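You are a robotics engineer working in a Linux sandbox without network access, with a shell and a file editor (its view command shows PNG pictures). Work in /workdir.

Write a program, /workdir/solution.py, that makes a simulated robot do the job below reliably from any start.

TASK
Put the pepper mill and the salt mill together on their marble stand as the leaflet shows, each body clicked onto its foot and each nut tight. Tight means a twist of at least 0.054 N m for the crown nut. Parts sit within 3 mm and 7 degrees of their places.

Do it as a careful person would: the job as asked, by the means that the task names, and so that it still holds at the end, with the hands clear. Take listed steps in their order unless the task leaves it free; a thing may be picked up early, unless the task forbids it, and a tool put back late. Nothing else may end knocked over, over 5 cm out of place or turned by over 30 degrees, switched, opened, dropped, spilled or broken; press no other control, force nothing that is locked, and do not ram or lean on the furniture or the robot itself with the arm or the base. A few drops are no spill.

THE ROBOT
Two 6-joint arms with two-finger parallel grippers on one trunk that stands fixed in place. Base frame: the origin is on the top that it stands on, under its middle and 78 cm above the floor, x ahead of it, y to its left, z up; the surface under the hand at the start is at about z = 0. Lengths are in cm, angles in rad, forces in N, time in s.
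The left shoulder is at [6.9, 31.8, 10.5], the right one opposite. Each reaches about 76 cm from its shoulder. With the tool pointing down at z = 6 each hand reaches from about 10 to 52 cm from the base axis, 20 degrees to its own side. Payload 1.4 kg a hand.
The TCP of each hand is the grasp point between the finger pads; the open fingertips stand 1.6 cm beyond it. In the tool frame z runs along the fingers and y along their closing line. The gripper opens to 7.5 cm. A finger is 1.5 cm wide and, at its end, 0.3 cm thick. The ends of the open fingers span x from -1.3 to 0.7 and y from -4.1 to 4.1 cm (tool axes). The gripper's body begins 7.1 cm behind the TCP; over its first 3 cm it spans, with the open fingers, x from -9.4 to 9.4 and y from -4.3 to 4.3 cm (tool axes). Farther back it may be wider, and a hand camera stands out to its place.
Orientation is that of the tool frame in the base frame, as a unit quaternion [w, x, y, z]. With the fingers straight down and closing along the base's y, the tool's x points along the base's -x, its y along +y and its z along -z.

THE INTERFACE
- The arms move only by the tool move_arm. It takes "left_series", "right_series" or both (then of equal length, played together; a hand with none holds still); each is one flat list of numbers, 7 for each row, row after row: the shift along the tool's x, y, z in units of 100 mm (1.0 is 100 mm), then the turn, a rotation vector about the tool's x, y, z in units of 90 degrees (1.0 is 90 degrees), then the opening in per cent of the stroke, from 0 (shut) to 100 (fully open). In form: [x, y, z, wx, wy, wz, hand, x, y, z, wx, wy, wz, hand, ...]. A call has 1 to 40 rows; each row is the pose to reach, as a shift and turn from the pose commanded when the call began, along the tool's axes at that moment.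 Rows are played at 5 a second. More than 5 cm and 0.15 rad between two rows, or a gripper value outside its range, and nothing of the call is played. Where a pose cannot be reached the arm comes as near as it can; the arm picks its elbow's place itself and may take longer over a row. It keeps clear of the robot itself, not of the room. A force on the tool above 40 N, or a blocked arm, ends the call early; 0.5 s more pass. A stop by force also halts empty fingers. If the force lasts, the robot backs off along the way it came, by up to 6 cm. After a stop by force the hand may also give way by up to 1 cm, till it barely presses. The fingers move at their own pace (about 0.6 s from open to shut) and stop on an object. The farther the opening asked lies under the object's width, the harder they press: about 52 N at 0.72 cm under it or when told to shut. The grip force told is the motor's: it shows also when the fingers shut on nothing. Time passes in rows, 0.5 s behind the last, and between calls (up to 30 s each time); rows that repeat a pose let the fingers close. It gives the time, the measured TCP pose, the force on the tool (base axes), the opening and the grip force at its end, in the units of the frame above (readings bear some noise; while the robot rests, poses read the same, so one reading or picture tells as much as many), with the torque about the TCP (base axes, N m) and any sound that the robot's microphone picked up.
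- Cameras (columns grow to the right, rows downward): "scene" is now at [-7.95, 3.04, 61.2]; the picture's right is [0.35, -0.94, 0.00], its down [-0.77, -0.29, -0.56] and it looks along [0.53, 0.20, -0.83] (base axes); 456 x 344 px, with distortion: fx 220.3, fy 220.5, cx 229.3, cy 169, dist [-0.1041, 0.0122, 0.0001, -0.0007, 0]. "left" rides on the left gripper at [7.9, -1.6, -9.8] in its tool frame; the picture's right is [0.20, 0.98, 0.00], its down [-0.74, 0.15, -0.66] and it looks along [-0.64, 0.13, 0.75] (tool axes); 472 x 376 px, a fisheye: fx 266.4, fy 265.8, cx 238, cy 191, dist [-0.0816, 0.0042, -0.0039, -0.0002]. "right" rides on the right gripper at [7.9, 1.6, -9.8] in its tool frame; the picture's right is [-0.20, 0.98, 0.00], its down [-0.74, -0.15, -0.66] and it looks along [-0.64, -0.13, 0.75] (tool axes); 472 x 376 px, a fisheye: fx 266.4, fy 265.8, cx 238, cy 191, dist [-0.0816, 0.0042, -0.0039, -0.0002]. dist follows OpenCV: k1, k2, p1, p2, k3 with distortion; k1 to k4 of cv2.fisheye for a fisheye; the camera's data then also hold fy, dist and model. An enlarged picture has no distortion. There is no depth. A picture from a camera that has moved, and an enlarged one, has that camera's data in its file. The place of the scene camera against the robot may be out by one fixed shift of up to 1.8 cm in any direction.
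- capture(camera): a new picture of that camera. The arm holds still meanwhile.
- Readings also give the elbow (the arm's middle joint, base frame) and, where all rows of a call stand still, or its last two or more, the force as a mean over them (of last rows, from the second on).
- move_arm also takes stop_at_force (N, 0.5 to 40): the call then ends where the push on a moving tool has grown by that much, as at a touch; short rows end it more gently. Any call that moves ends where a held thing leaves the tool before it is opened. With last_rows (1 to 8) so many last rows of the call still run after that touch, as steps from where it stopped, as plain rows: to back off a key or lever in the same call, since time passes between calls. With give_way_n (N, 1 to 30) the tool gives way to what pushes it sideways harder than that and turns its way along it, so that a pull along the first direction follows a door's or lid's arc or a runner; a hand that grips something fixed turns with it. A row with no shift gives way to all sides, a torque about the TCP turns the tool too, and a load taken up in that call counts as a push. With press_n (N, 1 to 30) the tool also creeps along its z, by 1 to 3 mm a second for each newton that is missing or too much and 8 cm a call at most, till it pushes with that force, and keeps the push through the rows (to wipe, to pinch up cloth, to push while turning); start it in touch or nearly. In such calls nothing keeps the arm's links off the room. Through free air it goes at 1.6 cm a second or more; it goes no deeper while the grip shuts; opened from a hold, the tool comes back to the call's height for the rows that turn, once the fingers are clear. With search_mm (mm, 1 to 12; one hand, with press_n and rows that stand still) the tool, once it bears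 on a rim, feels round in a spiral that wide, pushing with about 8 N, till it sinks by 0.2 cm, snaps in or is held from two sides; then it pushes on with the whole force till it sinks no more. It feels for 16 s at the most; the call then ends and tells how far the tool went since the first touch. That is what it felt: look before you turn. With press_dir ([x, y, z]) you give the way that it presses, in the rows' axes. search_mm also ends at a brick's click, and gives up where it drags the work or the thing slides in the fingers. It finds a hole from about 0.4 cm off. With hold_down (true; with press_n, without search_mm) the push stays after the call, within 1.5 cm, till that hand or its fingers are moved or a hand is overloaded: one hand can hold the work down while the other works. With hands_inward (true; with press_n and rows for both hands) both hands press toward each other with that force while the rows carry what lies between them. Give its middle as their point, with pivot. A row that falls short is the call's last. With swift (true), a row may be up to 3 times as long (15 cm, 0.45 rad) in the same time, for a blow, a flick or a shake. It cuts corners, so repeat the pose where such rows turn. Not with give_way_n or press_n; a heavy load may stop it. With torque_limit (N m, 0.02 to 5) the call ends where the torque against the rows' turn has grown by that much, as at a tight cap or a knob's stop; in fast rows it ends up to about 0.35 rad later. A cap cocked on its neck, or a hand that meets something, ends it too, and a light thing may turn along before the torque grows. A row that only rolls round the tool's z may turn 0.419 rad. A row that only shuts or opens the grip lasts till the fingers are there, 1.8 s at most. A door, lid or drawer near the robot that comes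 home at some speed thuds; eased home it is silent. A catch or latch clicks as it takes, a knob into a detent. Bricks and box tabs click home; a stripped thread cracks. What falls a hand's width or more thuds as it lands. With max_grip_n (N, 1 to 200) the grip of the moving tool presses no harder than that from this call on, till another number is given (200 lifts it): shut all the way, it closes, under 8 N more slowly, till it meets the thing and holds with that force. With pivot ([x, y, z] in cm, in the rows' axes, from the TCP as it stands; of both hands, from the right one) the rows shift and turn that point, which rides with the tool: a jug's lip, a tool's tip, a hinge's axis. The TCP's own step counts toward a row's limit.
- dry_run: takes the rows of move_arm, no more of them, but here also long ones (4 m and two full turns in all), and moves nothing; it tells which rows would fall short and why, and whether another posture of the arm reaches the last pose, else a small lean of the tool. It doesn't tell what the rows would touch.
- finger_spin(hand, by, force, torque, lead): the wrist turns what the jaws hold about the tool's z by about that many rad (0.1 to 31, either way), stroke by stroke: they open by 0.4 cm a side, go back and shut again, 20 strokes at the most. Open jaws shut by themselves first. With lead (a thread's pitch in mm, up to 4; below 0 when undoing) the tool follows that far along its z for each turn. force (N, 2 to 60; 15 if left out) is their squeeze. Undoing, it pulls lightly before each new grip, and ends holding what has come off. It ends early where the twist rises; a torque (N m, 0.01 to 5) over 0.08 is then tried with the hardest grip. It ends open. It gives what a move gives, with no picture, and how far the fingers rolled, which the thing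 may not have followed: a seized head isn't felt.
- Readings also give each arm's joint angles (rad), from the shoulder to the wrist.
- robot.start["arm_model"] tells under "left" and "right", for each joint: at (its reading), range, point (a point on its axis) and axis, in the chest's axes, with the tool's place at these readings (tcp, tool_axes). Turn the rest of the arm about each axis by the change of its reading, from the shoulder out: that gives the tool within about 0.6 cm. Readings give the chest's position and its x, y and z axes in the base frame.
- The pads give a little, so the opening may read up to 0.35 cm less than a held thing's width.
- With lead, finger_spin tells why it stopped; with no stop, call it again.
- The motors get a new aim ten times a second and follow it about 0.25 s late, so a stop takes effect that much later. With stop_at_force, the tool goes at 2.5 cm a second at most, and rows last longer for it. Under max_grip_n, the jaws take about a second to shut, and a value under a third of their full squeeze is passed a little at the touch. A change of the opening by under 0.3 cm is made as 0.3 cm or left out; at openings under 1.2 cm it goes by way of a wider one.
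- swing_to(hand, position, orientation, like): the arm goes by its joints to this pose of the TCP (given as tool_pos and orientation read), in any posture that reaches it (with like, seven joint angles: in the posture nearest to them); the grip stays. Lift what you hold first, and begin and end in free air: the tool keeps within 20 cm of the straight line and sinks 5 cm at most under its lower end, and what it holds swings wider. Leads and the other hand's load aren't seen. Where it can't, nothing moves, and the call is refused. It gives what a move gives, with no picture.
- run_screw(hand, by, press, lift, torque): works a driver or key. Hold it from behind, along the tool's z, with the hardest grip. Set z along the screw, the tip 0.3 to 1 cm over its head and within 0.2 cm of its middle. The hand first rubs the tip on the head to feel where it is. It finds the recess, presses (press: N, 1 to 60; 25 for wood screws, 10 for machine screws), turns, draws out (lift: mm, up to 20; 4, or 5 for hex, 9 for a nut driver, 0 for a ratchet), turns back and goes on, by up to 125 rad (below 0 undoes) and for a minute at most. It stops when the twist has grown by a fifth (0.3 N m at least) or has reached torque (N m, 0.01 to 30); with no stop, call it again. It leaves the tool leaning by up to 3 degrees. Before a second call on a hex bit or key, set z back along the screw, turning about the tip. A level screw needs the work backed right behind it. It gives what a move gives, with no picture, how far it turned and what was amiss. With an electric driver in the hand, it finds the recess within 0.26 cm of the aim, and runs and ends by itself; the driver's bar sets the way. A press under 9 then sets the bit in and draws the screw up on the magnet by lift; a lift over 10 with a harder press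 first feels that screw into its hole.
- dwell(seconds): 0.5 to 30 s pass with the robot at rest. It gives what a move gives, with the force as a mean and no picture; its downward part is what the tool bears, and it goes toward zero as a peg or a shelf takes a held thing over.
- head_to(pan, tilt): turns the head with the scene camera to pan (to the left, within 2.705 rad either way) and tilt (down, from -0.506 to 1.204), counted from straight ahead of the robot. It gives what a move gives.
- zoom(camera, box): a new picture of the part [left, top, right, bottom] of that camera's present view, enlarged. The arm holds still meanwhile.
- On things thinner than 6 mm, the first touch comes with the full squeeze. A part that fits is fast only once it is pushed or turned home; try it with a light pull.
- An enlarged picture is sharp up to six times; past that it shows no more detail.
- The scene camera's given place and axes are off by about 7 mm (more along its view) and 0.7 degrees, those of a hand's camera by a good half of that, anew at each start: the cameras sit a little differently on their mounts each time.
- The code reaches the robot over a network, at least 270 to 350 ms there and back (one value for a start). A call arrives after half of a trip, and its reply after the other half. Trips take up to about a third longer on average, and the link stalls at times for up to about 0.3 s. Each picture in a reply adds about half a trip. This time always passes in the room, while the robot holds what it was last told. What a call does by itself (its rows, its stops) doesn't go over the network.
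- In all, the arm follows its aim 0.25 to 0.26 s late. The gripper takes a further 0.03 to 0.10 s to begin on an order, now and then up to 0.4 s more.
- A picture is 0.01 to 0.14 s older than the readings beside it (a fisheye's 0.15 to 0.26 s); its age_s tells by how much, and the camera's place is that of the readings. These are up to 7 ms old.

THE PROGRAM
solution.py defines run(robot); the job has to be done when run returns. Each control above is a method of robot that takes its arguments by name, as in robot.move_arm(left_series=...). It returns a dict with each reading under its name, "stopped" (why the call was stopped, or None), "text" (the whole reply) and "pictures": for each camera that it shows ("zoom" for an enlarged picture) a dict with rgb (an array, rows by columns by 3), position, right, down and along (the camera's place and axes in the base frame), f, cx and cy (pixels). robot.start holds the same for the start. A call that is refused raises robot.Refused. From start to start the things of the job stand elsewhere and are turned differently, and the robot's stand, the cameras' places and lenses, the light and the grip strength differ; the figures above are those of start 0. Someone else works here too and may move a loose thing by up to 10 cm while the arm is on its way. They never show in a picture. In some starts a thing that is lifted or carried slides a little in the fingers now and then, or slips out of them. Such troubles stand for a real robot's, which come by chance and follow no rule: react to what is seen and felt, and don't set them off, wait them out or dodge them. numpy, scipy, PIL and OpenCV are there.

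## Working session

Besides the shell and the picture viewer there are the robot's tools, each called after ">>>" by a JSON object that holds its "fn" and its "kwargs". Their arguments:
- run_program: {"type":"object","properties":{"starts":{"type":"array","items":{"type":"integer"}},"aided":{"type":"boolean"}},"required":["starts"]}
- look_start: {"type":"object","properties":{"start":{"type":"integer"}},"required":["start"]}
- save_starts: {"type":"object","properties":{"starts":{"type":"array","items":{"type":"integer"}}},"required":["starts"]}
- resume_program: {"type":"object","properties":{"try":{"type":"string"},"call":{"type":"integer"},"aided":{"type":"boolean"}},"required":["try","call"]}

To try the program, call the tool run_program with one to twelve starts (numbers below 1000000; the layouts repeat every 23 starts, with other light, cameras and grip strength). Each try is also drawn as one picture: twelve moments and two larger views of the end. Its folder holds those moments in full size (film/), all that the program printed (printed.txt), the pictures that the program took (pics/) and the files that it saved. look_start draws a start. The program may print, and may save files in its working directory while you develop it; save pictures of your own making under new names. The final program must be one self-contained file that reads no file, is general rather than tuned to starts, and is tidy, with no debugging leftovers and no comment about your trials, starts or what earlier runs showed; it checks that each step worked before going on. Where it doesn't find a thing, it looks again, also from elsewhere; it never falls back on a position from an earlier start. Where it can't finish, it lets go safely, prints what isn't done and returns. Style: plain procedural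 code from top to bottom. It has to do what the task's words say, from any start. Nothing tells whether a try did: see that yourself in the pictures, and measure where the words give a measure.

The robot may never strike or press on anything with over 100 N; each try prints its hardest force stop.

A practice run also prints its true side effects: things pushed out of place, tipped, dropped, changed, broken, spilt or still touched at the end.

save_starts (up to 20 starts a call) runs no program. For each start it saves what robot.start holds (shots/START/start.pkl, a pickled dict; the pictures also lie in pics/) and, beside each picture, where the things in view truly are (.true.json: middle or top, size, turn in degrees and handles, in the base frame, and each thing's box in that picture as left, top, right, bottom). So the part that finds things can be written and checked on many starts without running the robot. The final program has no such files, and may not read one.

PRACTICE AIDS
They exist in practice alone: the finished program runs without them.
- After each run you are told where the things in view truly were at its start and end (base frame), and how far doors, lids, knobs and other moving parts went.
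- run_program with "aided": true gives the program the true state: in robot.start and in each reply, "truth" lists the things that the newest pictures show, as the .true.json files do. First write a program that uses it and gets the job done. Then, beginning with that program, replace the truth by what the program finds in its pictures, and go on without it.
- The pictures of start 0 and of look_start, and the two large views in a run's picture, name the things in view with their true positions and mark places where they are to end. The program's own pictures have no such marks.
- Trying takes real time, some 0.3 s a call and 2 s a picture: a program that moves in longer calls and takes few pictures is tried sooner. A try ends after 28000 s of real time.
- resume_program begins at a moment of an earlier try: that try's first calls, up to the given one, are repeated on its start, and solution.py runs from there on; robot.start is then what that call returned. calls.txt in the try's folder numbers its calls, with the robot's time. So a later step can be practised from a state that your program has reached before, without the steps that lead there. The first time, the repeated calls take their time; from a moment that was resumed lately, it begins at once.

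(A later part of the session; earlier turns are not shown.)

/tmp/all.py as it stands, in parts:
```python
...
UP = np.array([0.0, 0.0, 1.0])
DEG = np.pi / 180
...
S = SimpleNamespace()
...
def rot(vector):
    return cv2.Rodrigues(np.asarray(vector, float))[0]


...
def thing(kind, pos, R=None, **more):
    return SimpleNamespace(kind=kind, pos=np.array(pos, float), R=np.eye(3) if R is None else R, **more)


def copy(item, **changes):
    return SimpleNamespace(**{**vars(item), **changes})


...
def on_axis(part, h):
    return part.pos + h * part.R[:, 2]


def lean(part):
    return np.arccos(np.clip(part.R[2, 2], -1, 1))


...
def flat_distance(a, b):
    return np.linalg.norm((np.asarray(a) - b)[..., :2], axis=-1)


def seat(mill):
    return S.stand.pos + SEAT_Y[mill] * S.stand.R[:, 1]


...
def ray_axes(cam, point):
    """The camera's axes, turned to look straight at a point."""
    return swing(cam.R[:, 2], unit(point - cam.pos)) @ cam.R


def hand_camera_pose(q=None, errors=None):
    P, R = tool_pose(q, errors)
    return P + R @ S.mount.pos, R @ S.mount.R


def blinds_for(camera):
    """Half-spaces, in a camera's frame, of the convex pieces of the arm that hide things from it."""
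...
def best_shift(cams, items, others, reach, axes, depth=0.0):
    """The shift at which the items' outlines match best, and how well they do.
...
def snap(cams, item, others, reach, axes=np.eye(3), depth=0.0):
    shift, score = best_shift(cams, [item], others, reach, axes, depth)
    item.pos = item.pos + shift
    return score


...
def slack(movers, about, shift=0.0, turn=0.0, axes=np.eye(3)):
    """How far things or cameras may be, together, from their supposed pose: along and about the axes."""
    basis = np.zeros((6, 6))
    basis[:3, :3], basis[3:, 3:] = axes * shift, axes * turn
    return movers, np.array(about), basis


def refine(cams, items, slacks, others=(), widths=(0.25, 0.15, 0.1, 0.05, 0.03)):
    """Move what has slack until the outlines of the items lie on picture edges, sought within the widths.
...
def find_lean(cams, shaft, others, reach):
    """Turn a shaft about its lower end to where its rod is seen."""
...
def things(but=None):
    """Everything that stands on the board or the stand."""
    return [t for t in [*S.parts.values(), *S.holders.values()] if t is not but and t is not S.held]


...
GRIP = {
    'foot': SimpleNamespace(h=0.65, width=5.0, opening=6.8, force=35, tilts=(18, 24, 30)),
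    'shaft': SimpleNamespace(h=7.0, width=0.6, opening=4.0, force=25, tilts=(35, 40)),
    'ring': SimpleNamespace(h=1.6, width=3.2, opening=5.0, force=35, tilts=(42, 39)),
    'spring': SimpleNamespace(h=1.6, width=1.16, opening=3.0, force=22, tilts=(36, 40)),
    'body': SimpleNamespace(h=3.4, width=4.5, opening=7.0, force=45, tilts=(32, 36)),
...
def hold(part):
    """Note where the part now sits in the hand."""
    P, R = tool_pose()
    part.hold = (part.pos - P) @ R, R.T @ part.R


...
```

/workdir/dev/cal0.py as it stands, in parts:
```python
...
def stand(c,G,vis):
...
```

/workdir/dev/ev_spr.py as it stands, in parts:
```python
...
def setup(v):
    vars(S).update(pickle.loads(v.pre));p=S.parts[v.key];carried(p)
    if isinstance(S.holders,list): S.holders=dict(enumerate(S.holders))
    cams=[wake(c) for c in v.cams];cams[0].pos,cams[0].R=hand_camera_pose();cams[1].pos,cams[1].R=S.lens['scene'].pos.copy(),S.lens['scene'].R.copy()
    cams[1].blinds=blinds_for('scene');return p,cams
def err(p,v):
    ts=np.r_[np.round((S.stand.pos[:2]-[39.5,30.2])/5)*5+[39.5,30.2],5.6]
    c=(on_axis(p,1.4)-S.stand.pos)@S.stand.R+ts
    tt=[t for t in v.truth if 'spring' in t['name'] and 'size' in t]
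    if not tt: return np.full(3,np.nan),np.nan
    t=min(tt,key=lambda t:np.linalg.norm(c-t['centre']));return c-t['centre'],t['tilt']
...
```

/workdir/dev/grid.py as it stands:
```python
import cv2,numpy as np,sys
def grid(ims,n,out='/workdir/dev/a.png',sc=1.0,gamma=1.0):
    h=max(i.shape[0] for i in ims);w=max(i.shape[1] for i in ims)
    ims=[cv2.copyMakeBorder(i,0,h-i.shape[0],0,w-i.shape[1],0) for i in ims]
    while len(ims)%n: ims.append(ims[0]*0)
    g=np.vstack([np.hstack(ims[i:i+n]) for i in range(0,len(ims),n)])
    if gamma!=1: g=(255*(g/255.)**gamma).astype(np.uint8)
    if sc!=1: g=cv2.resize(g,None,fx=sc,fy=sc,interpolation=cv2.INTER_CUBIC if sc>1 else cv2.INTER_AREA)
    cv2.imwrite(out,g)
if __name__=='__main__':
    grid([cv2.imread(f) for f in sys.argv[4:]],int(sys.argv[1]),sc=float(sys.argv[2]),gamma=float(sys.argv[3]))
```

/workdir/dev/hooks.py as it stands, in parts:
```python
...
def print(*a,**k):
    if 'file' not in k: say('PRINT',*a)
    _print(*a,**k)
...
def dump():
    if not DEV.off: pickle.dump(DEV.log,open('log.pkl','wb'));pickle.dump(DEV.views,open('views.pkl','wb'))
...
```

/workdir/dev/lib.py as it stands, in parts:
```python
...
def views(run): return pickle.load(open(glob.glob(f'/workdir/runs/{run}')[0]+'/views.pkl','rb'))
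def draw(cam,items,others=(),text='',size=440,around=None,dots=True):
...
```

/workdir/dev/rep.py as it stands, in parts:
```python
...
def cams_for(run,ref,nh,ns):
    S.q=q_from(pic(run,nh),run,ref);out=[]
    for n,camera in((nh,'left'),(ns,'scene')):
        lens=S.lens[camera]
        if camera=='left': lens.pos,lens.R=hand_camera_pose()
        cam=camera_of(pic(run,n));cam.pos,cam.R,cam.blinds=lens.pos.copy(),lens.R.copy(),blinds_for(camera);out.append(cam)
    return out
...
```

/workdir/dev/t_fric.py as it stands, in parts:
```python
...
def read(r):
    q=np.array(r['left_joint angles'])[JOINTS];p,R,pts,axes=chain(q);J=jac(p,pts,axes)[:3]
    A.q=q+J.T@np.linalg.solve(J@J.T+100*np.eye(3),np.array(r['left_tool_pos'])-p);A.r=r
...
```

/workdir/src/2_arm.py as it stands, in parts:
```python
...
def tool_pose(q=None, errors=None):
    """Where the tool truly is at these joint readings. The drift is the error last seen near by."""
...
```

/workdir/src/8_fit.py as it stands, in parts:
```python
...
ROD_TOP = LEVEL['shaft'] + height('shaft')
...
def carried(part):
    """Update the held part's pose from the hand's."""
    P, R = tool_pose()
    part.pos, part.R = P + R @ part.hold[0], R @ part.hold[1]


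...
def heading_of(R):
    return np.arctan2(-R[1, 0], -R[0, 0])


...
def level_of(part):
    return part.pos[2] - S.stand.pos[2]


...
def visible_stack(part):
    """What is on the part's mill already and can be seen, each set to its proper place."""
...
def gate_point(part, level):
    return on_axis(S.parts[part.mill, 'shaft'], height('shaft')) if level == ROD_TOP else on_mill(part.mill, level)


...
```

View /workdir/dev/a.png

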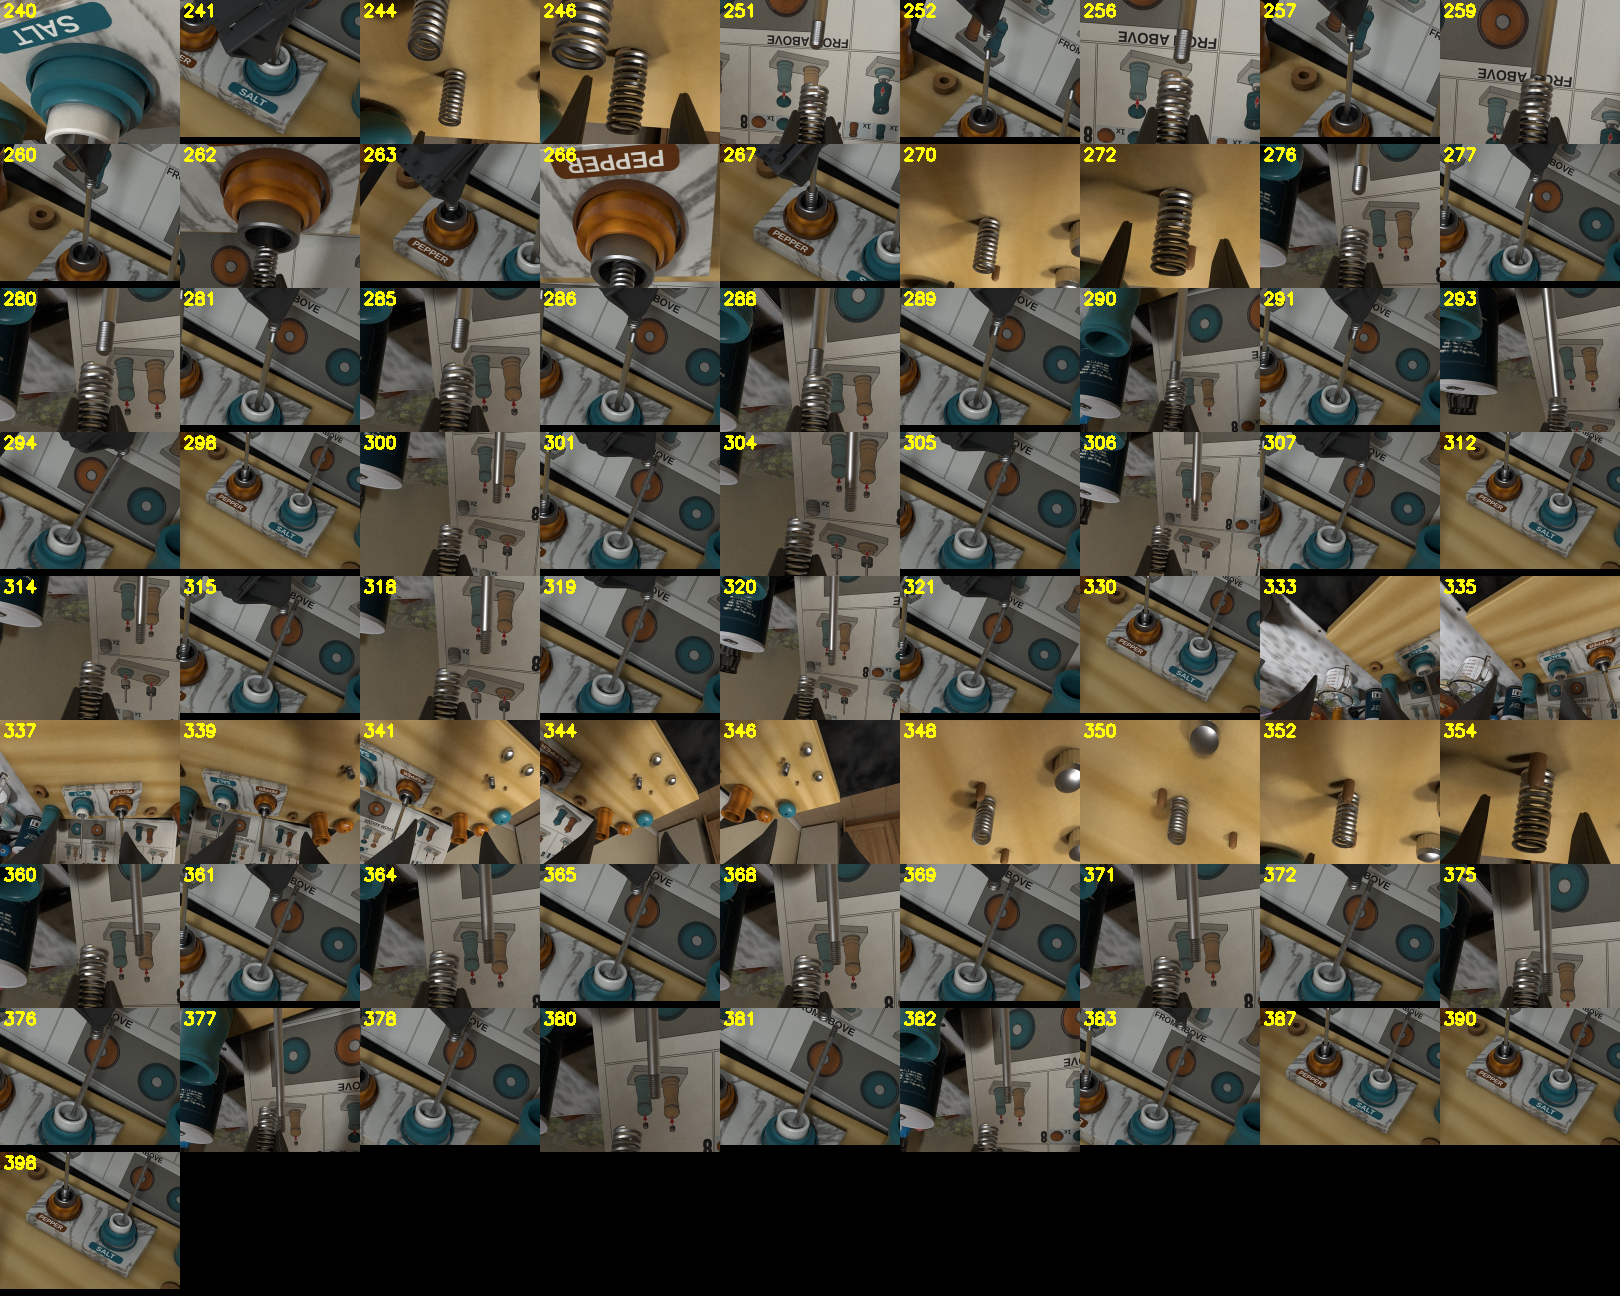

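```bash
cd /workdir/dev; export OMP_NUM_THREADS=1
cat > ch_spr.py <<'E'
"""chained replay of held-spring watches"""
import lib,os,time
from ev_spr import *
seqs=[]
for v in D:
    if v.run=='024_start46': continue
    if v.reach==.8 or not seqs or seqs[-1][-1].run!=v.run: seqs.append([])
    seqs[-1].append(v)
seqs=seqs[::-1][::int(os.environ.get('STEP',1))]
def chain_(seq):
    out=[];last=None
    for v in seq:
        p,cams=setup(v)
        if last:
            p.hold,S.drift=last;carried(p);cams[0].pos,cams[0].R=hand_camera_pose();cams[1].blinds=blinds_for('scene')
        h0=p.hold;l0=lean(p)/DEG;e0=err(p,v)[0]
        ok=lib.locate(p,cams,v.reach);e,tilt=err(p,v);tilt=min(tilt,180-tilt)
        last=p.hold,S.drift
        sw=np.arctan2(np.cross(h0[1][:,2],p.hold[1][:,2])[1],h0[1][:,2]@p.hold[1][:,2])/DEG
        ts=np.r_[np.round((S.stand.pos[:2]-[39.5,30.2])/5)*5+[39.5,30.2],5.6]
        rod=S.parts[p.mill,'shaft'];c=(on_axis(rod,7)-S.stand.pos)@S.stand.R+ts
        tt=[t for t in v.truth if 'shaft' in t['name'] and 'size' in t and np.linalg.norm(c-t['centre'])<1.5]
        er=(c-tt[0]['centre']) if tt else np.zeros(3)
        hd=heading_of(tool_pose()[1])
        out.append(NS(run=v.run,n=v.n,ok=ok,e=e,eh=e@rot(UP*hd),er=er,e0=e0,l0=l0,lean=lean(p)/DEG,tilt=tilt,s=p.support,sc=p.score,L=level_of(p),sw=sw,dh=p.hold[0]-h0[0],reach=v.reach))
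    return out
if __name__=='__main__':
    t0=time.time()
    with Pool(2) as P: R=sum(P.map(chain_,seqs,2),[])
    pickle.dump(R,open(os.environ.get('OUT','r1.pkl'),'wb'))
    R=[r for r in R if np.isfinite(r.tilt)]
    bad=[r for r in R if not r.ok or np.linalg.norm(r.e)>.38 or abs(r.sw)>5]
    for nm,sel in(('first',lambda r:r.reach==.8),('over',lambda r:r.reach!=.8 and r.L>13.3),('in',lambda r:6<r.L<=13.3),('low',lambda r:r.L<=6)):
        E=np.array([r.eh for r in R if sel(r)]);print(nm,len(E),'mean',E.mean(0).round(3),'rms',np.sqrt((E**2).mean(0)).round(3),'p95',np.percentile(np.abs(E),95,axis=0))
    print(len(R),'bad',len(bad),'support',np.percentile([r.s for r in R],[0,2,5,25,50]),'score',np.percentile([r.sc for r in R],[0,2,5,25,50]))
    for r in bad: print(r.run,r.n,r.ok,'e0',r.e0,'e',r.e,'lean',round(r.l0),round(r.lean),'true',r.tilt,'sw',round(r.sw),'dh',r.dh,'s',round(r.s,2),round(r.sc,2),'L',round(r.L,1),r.reach)
    print(round(time.time()-t0))
E
cat > var.py <<'E'
import os
PAR=dict(gain=1,fingers=0,near=1.3,sig=.15,sig1=.15,hand=.2);PAR.update(eval('dict(%s)'%os.environ.get('PAR','')))
def locate(part, cams, reach):
    hand, scene = cams
    fixed = visible_stack(part)
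    others = fixed + [t for t in things(part) if flat_distance(t.pos, seat(part.mill)) > 1]
    axes = tool_pose()[1]
    swivel = np.array([.03, .1, .03]) / 3
    shift = best_shift([hand], fixed + [S.stand], others + [part], reach + 0.2, ray_axes(hand, part.pos))[0]
    hand.pos = hand.pos - shift
    jaws=[thing('fingers',tool_pose()[0]-shift,axes,width=S.width)]*PAR['fingers']
    best = copy(part, pos=part.pos - shift, held=True)
    sig=PAR['sig1'] if reach>.7 else PAR['sig']
    def fit(guess, reach):
        guess.score=0
        if PAR['near'] and (reach>.7 or not PAR.get('once')): guess.score = snap(cams, guess, others, PAR['near'] * reach, axes[:, [0, 2, 1]])
        grip = on_axis(guess, GRIP[part.kind].h)
        refine(cams, [guess] + fixed + [S.stand]+jaws,
               [slack([guess], grip, [sig, .015, sig], swivel, axes),
                slack([hand, guess]+jaws, grip, PAR['hand'], 0.006), slack([scene], grip, 0.03),
                *[slack([t], t.pos, [.06, .06, .02], np.array([.015, .015, 0]) * (t.kind == 'shaft')) for t in fixed]],
               others)
    fit(best, reach)
    for rod in fixed:
        if rod.kind == 'shaft' and rod.support < 0.8 and level_of(part) > 6:
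            find_lean(cams, rod, others + [best], 0.1)
            fit(best, reach)
    part.support, part.score = best.support, best.score
    if S.stand.support < 0.45 or part.support < 0.4:
        return False
    part.pos, part.R, R = best.pos, best.R, hand.R @ S.mount.R.T
    part.hold = (part.pos - hand.pos) @ R + S.mount.pos, R.T @ part.R
    P, R = tool_pose()
    S.drift = S.drift + part.pos - P - R @ part.hold[0]
    return True
E
export SET="exec(open('var.py').read())"
(for P in "" "once=1,sig=.04" "once=1,sig=.04,fingers=1" "near=0,sig=.04,fingers=1"; do echo "=== $P"; PAR="$P" python3 ch_spr.py; done) 2>&1 | cut -c1-200
```

```text
=== 
first 75 mean [0.01 0.04 0.03] rms [0.06 0.06 0.07] p95 [0.11 0.1  0.12]
over 117 mean [ 0.01  0.05 -0.  ] rms [0.06 0.07 0.08] p95 [0.12 0.12 0.14]
in 77 mean [-0.04 -0.04 -0.04] rms [0.1  0.11 0.13] p95 [0.18 0.1  0.26]
low 74 mean [ 0.04 -0.01 -0.01] rms [0.08 0.03 0.13] p95 [0.13 0.06 0.13]
343 bad 7 support [0.46 0.61 0.67 0.78 0.82] score [0.15 0.19 0.21 0.25 0.27]
028_start62 233 True e0 [-0.08  0.05 -0.06] e [-0.06  0.08 -0.51] lean 9 9 true 8 sw 0 dh [ 0.13 -0.    0.3 ] s 0.75 0.24 L 13.4 0.3
028_start62 236 True e0 [-0.08  0.17 -0.61] e [-0.16  0.07 -0.61] lean 12 12 true 11 sw 0 dh [ 0.01  0.   -0.07] s 0.58 0.19 L 11.7 0.3
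028_start62 239 True e0 [-0.19  0.19 -0.41] e [-0.06 -0.01 -0.97] lean 9 8 true 2 sw -1 dh [0.09 0.   0.61] s 0.71 0.21 L 2.3 0.5
027_start71 615 True e0 [-0.08  0.12 -0.07] e [-0.43 -0.17 -0.13] lean 1 1 true 1 sw 0 dh [ 0.03 -0.01 -0.02] s 0.81 0.24 L 13.1 0.3
027_start71 620 True e0 [-0.39 -0.23 -0.15] e [-0.4  -0.58 -0.14] lean 2 1 true 2 sw 0 dh [-0.02  0.01  0.04] s 0.63 0.21 L 13.1 0.3
027_start62 441 True e0 [ 0.07  0.04 -0.12] e [ 0.22 -0.15 -0.29] lean 3 4 true 3 sw 0 dh [-0.08 -0.01  0.21] s 0.77 0.23 L 12.1 0.3
024_start49 249 True e0 [ 0.08  0.07 -0.07] e [-0.12 -0.   -0.44] lean 3 4 true 4 sw 0 dh [-0.01  0.    0.02] s 0.75 0.28 L 11.9 0.3
66
=== once=1,sig=.04
first 75 mean [0.01 0.04 0.03] rms [0.06 0.06 0.07] p95 [0.11 0.1  0.12]
over 117 mean [0.03 0.05 0.02] rms [0.07 0.06 0.08] p95 [0.14 0.11 0.17]
in 77 mean [-0.03 -0.04 -0.01] rms [0.1  0.11 0.15] p95 [0.17 0.12 0.26]
low 74 mean [ 0.09 -0.01  0.02] rms [0.12 0.03 0.07] p95 [0.23 0.06 0.11]
343 bad 7 support [0.42 0.57 0.65 0.76 0.82] score [0. 0. 0. 0. 0.]
029_start61 221 True e0 [ 0.14 -0.04 -0.01] e [ 0.09 -0.1  -0.4 ] lean 5 5 true 6 sw 0 dh [-0.01 -0.    0.01] s 0.5 0 L 11.8 0.3
029_start54 248 True e0 [-0.03  0.16  0.05] e [-0.16  0.05 -0.38] lean 4 4 true 3 sw 0 dh [ 0.01  0.01 -0.01] s 0.68 0 L 11.9 0.3
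027_start71 615 True e0 [-0.11  0.11  0.  ] e [-0.44 -0.16 -0.16] lean 1 1 true 1 sw 0 dh [ 0.01 -0.   -0.01] s 0.76 0 L 13.0 0.3
027_start71 620 True e0 [-0.4  -0.23 -0.17] e [-0.42 -0.58 -0.06] lean 2 2 true 2 sw 0 dh [-0.01  0.   -0.01] s 0.61 0 L 13.1 0.3
026_start61 238 True e0 [0.28 0.02 0.18] e [ 0.29 -0.15  0.23] lean 0 0 true 1 sw 0 dh [0.01 0.01 0.  ] s 0.67 0 L 13.9 0.3
026_start61 241 True e0 [ 0.33 -0.12  0.24] e [ 0.3  -0.33  0.29] lean 3 3 true 4 sw 0 dh [-0.01 -0.    0.01] s 0.56 0 L 12.5 0.3
024_start49 249 True e0 [ 0.    0.04 -0.28] e [-0.15 -0.   -0.64] lean 3 3 true 4 sw 0 dh [-0.01  0.   -0.01] s 0.63 0 L 11.7 0.3
52
=== once=1,sig=.04,fingers=1
first 75 mean [0.01 0.02 0.02] rms [0.06 0.06 0.07] p95 [0.11 0.11 0.12]
over 117 mean [ 0.07  0.04 -0.01] rms [0.11 0.06 0.07] p95 [0.25 0.11 0.15]
in 77 mean [ 0.04 -0.04 -0.05] rms [0.13 0.11 0.12] p95 [0.25 0.15 0.2 ]
low 74 mean [ 0.08 -0.01  0.03] rms [0.12 0.03 0.07] p95 [0.22 0.06 0.12]
343 bad 7 support [0.36 0.45 0.56 0.71 0.8 ] score [0. 0. 0. 0. 0.]
029_start61 214 True e0 [ 0.23 -0.13 -0.  ] e [ 0.39 -0.09  0.04] lean 1 1 true 2 sw 0 dh [-0.  0.  0.] s 0.44 0 L 14.0 0.3
029_start61 218 False e0 [0.47 0.03 0.13] e [0.47 0.03 0.13] lean 1 1 true 1 sw 0 dh [0. 0. 0.] s 0.38 0 L 14.3 0.3
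029_start61 221 False e0 [0.43 0.03 0.08] e [0.43 0.03 0.08] lean 5 5 true 6 sw 0 dh [0. 0. 0.] s 0.36 0 L 12.3 0.3
029_start54 248 True e0 [0.13 0.15 0.02] e [ 0.03  0.01 -0.4 ] lean 4 4 true 3 sw 0 dh [-0. -0.  0.] s 0.59 0 L 11.9 0.3
028_start59 245 False e0 [ 0.31 -0.15  0.01] e [ 0.31 -0.15  0.01] lean 1 1 true 1 sw 0 dh [0. 0. 0.] s 0.39 0 L 14.1 0.3
028_start59 248 False e0 [ 0.39 -0.1  -0.07] e [ 0.39 -0.1  -0.07] lean 3 3 true 4 sw 0 dh [0. 0. 0.] s 0.37 0 L 12.1 0.3
027_start71 620 True e0 [-0.26 -0.26 -0.11] e [-0.35 -0.57 -0.14] lean 1 1 true 2 sw 0 dh [-0.  0. -0.] s 0.6 0 L 13.1 0.3
56
=== near=0,sig=.04,fingers=1
first 75 mean [ 0.01  0.01 -0.03] rms [0.12 0.06 0.11] p95 [0.26 0.11 0.23]
over 117 mean [ 0.07  0.03 -0.05] rms [0.16 0.06 0.11] p95 [0.44 0.12 0.24]
in 77 mean [ 0.06 -0.04 -0.1 ] rms [0.16 0.11 0.17] p95 [0.4  0.13 0.37]
low 74 mean [ 0.08 -0.01 -0.01] rms [0.15 0.04 0.08] p95 [0.36 0.07 0.16]
343 bad 32 support [0.27 0.37 0.43 0.64 0.75] score [0. 0. 0. 0. 0.]
029_start61 214 True e0 [ 0.24 -0.13  0.05] e [ 0.4  -0.09  0.12] lean 1 1 true 2 sw 0 dh [-0.02  0.01 -0.01] s 0.41 0 L 14.1 0.3
029_start61 218 False e0 [0.49 0.03 0.2 ] e [0.49 0.03 0.2 ] lean 1 1 true 1 sw 0 dh [0. 0. 0.] s 0.35 0 L 14.4 0.3
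029_start61 221 True e0 [0.45 0.03 0.15] e [ 0.37 -0.16  0.2 ] lean 5 5 true 6 sw 0 dh [-0.01  0.   -0.01] s 0.43 0 L 12.4 0.3
029_start59 223 False e0 [ 0.23 -0.08  0.06] e [ 0.23 -0.08  0.06] lean 1 1 true 2 sw 0 dh [0. 0. 0.] s 0.4 0 L 13.6 0.3
029_start59 230 False e0 [ 0.43 -0.05  0.06] e [ 0.43 -0.05  0.06] lean 3 3 true 4 sw 0 dh [0. 0. 0.] s 0.34 0 L 12.1 0.3
029_start58 189 True e0 [ 0.24 -0.48  0.03] e [ 0.33 -0.19  0.06] lean 0 1 true 2 sw 0 dh [0.06 0.   0.01] s 0.57 0 L 14.9 0.8
029_start58 193 True e0 [0.49 0.   0.22] e [ 0.56 -0.1  -0.01] lean 1 1 true 3 sw 0 dh [ 0. -0.  0.] s 0.59 0 L 13.9 0.3
029_start58 196 True e0 [ 0.55 -0.13 -0.02] e [ 0.66 -0.19 -0.07] lean 1 1 true 3 sw 0 dh [-0. -0.  0.] s 0.55 0 L 13.9 0.3
029_start58 199 False e0 [ 0.62 -0.18 -0.1 ] e [ 0.62 -0.18 -0.1 ] lean 4 4 true 5 sw 0 dh [0. 0. 0.] s 0.37 0 L 12.2 0.3
029_start58 202 False e0 [ 0.58  0.03 -0.12] e [ 0.58  0.03 -0.12] lean 0 0 true 2 sw 0 dh [0. 0. 0.] s 0.34 0 L 3.8 0.5
029_start57 211 True e0 [ 0.43 -0.02  0.31] e [ 0.47 -0.2   0.18] lean 1 1 true 1 sw 0 dh [-0.01 -0.    0.01] s 0.41 0 L 14.0 0.3
029_start57 214 True e0 [ 0.48 -0.14  0.15] e [ 0.46 -0.17  0.17] lean 1 2 true 1 sw 0 dh [-0.    0.    0.01] s 0.46 0 L 14.2 0.3
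029_start57 219 False e0 [ 0.38 -0.05  0.16] e [ 0.38 -0.05  0.16] lean 4 4 true 5 sw 0 dh [0. 0. 0.] s 0.33 0 L 12.3 0.3
029_start54 241 False e0 [ 0.01 -0.24 -0.23] e [ 0.01 -0.24 -0.23] lean 1 1 true 1 sw 0 dh [0. 0. 0.] s 0.37 0 L 14.8 0.8
029_start54 245 False e0 [ 0.15 -0.22 -0.15] e [ 0.15 -0.22 -0.15] lean 1 1 true 0 sw 0 dh [0. 0. 0.] s 0.27 0 L 13.6 0.3
029_start54 251 False e0 [ 0.21 -0.04 -0.26] e [ 0.21 -0.04 -0.26] lean 1 1 true 1 sw 0 dh [0. 0. 0.] s 0.4 0 L 3.0 0.5
028_start59 242 True e0 [0.43 0.06 0.13] e [ 0.38 -0.21 -0.02] lean 1 1 true 2 sw 0 dh [-0. -0. -0.] s 0.42 0 L 13.8 0.3
028_start59 245 False e0 [ 0.4  -0.19 -0.02] e [ 0.4  -0.19 -0.02] lean 0 0 true 1 sw 0 dh [0. 0. 0.] s 0.35 0 L 14.1 0.3
028_start59 248 False e0 [ 0.47 -0.15 -0.1 ] e [ 0.47 -0.15 -0.1 ] lean 4 4 true 4 sw 0 dh [0. 0. 0.] s 0.35 0 L 12.1 0.3
028_start59 253 True e0 [ 0.47 -0.09 -0.06] e [ 0.4  -0.19 -0.05] lean 1 1 true 2 sw 0 dh [0. 0. 0.] s 0.42 0 L 3.0 0.5
027_start71 620 True e0 [-0.26 -0.26 -0.11] e [-0.4  -0.59 -0.09] lean 1 1 true 2 sw 0 dh [-0.  0. -0.] s 0.6 0 L 13.1 0.3
026_start67 222 True e0 [ 0.04  0.05 -0.31] e [-0.12  0.03 -0.46] lean 4 4 true 3 sw 0 dh [-0.01 -0.    0.  ] s 0.62 0 L 11.8 0.3
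026_start65 228 True e0 [ 0.04 -0.02 -0.28] e [-0.1  -0.02 -0.37] lean 5 5 true 5 sw 0 dh [ 0.    0.   -0.01] s 0.48 0 L 11.7 0.3
026_start62 212 True e0 [ 0.32 -0.3  -0.08] e [ 0.33 -0.15 -0.27] lean 1 1 true 0 sw 0 dh [ 0.05  0.01 -0.03] s 0.53 0 L 14.7 0.8
026_start62 217 True e0 [ 0.39  0.04 -0.22] e [ 0.42 -0.15 -0.24] lean 1 1 true 1 sw 0 dh [-0.01  0.01  0.  ] s 0.52 0 L 13.4 0.3
026_start62 220 True e0 [ 0.34 -0.11 -0.17] e [ 0.38 -0.15 -0.2 ] lean 3 2 true 3 sw 0 dh [-0.01  0.   -0.  ] s 0.62 0 L 12.1 0.3
026_start62 223 True e0 [ 0.4  -0.12 -0.23] e [ 0.38 -0.18 -0.15] lean 0 0 true 1 sw 0 dh [-0.01  0.   -0.01] s 0.71 0 L 3.1 0.5
026_start61 241 True e0 [0.07 0.07 0.28] e [ 0.07 -0.15  0.42] lean 3 3 true 4 sw 0 dh [-0. -0.  0.] s 0.56 0 L 12.6 0.3
026_start59 215 True e0 [ 0.28 -0.3  -0.13] e [ 0.33 -0.11 -0.27] lean 0 0 true 1 sw 0 dh [ 0.09  0.01 -0.09] s 0.52 0 L 14.7 0.8
026_start59 220 True e0 [ 0.37 -0.12 -0.2 ] e [ 0.42 -0.1  -0.2 ] lean 1 2 true 1 sw 0 dh [ 0.01  0.   -0.01] s 0.59 0 L 13.4 0.3
026_start59 223 True e0 [ 0.38 -0.11 -0.22] e [ 0.15 -0.23 -0.4 ] lean 4 4 true 4 sw 0 dh [-0.01  0.   -0.  ] s 0.52 0 L 11.7 0.3
026_start59 226 True e0 [ 0.24  0.01 -0.4 ] e [ 0.41 -0.15 -0.11] lean 2 2 true 1 sw 0 dh [-0.01  0.   -0.  ] s 0.49 0 L 3.4 0.5
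57
```

```bash
cd /workdir/dev; export OMP_NUM_THREADS=1; cat > rep2.py <<'E'
from rep import *
import rep
old=locate
exec(open('var.py').read())
new=locate
def go(run,ref,n,pairs,fn,ims):
    V=views(ref);v=[v for v in V if v.n==n and v.fn=='watch'][-1]
    vars(S).update(pickle.loads(v.pre));part=S.parts[v.key];S.held=part
    for nh,ns,reach in pairs:
        if reach==.8: S.drift=np.zeros(3)
        cams=cams_for(run,ref,nh,ns);carried(part);p0=part.pos.copy();h0=part.hold
        ok=fn(part,cams,reach)
        sw=np.arctan2(np.cross(h0[1][:,2],part.hold[1][:,2])[1],h0[1][:,2]@part.hold[1][:,2])/DEG
        print(nh,ok,'d',part.pos-p0,'s',round(part.support,2),round(part.score,2),'L',round(level_of(part),2),'lean',round(lean(part)/DEG),'sw',round(sw),'hold',part.hold[0],'off tip',(part.pos-gate_point(part,ROD_TOP))[:2])
        for c in cams: ims.append(draw(c,[part]+visible_stack(part),things(part),f'{nh}',260,(on_axis(part,1),3.)))
ims=[]
A=[(232,233,.8),(238,239,.3),(242,243,.3),(249,250,.3),(252,253,.3),(255,256,.3),(265,266,.8),(270,271,.3)]
B=[(276,277,.8),(280,281,.3),(285,286,.3),(288,289,.3)]
for nm,fn in(('old',old),('new',new)):
    print(nm);ims=[]
    go('031_start81','032_start81',213,A,fn,ims);go('031_start76','032_start76',323,B,fn,ims)
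montage(ims,6)
E
python3 rep2.py
```

```text
old
232 True d [ 0.08  0.22 -0.06] s 0.92 0.26 L 14.94 lean 1 sw 0 hold [1.08 0.02 2.78] off tip [0.11 0.25]
238 True d [ 0.03 -0.06 -0.02] s 0.67 0.2 L 13.88 lean 0 sw 0 hold [ 1.12 -0.02  2.82] off tip [-0.36 -0.13]
242 True d [-0.08 -0.06  0.01] s 0.85 0.21 L 13.92 lean 1 sw 0 hold [ 1.3  -0.02  2.57] off tip [-0.22  0.07]
249 True d [0.08 0.1  0.01] s 0.66 0.21 L 13.76 lean 9 sw 0 hold [ 1.25 -0.07  2.52] off tip [-0.16  0.02]
252 True d [-0.07 -0.   -0.05] s 0.56 0.18 L 13.79 lean 9 sw 0 hold [ 1.34 -0.16  2.47] off tip [-0.2  -0.21]
255 False d [0. 0. 0.] s 0.53 0.17 L 12.29 lean 7 sw 0 hold [ 1.34 -0.16  2.47] off tip [0.25 0.18]
265 True d [-1.05  0.58  0.53] s 0.71 0.21 L 14.55 lean 16 sw 25 hold [ 1.63 -0.24  1.13] off tip [-0.94  0.45]
270 True d [ 0.1   0.08 -0.32] s 0.64 0.21 L 13.32 lean 14 sw 0 hold [ 1.74 -0.27  1.38] off tip [-0.04  0.51]
276 True d [ 0.39 -0.1   0.24] s 0.89 0.25 L 15.01 lean 1 sw 0 hold [1.13 0.02 2.87] off tip [0.06 0.04]
280 True d [-0.04 -0.11 -0.1 ] s 0.78 0.24 L 13.88 lean 2 sw 0 hold [ 1.19 -0.01  2.75] off tip [-0.35  0.01]
285 True d [ 0.04 -0.03 -0.07] s 0.82 0.25 L 13.9 lean 3 sw 0 hold [1.24 0.   2.76] off tip [-0.11  0.17]
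288 True d [-0.2   0.06 -0.27] s 0.68 0.19 L 12.76 lean 4 sw 1 hold [1.18 0.02 2.68] off tip [0.13 0.16]
new
232 True d [ 0.08  0.22 -0.06] s 0.92 0.26 L 14.94 lean 1 sw 0 hold [1.08 0.02 2.78] off tip [0.11 0.25]
238 True d [ 0.02 -0.07 -0.01] s 0.72 0.22 L 13.89 lean 0 sw 0 hold [1.09 0.02 2.85] off tip [-0.33 -0.11]
242 True d [-0.03 -0.02 -0.08] s 0.85 0.23 L 13.84 lean 0 sw 0 hold [1.17 0.02 2.84] off tip [-0.25  0.06]
249 True d [-0.01  0.05  0.09] s 0.83 0.24 L 13.79 lean 9 sw 0 hold [1.09 0.02 2.8 ] off tip [-0.12  0.05]
252 True d [-0.06  0.01 -0.04] s 0.82 0.25 L 13.83 lean 9 sw 0 hold [1.13 0.02 2.81] off tip [-0.06 -0.1 ]
255 True d [-0.08 -0.16  0.22] s 0.92 0.25 L 12.53 lean 7 sw 0 hold [1.21 0.02 2.76] off tip [0.19 0.02]
265 True d [-0.76  0.5  -0.42] s 0.64 0.18 L 13.49 lean 9 sw 0 hold [1.93 0.02 2.33] off tip [-0.27  0.48]
270 True d [-0.36 -0.49  0.08] s 0.45 0.14 L 12.7 lean 12 sw 0 hold [2.07 0.02 2.07] off tip [0.37 0.07]
276 True d [ 0.39 -0.1   0.24] s 0.89 0.25 L 15.01 lean 1 sw 0 hold [1.13 0.02 2.87] off tip [0.06 0.04]
280 True d [-0.05 -0.13 -0.09] s 0.84 0.29 L 13.89 lean 2 sw 0 hold [1.11 0.02 2.9 ] off tip [-0.32  0.02]
285 True d [ 0.02 -0.03 -0.05] s 0.84 0.27 L 13.92 lean 2 sw 0 hold [1.14 0.03 2.94] off tip [-0.1   0.17]
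288 True d [-0.15  0.06 -0.19] s 0.71 0.21 L 12.87 lean 4 sw 1 hold [1.16 0.04 2.85] off tip [0.17 0.14]
```

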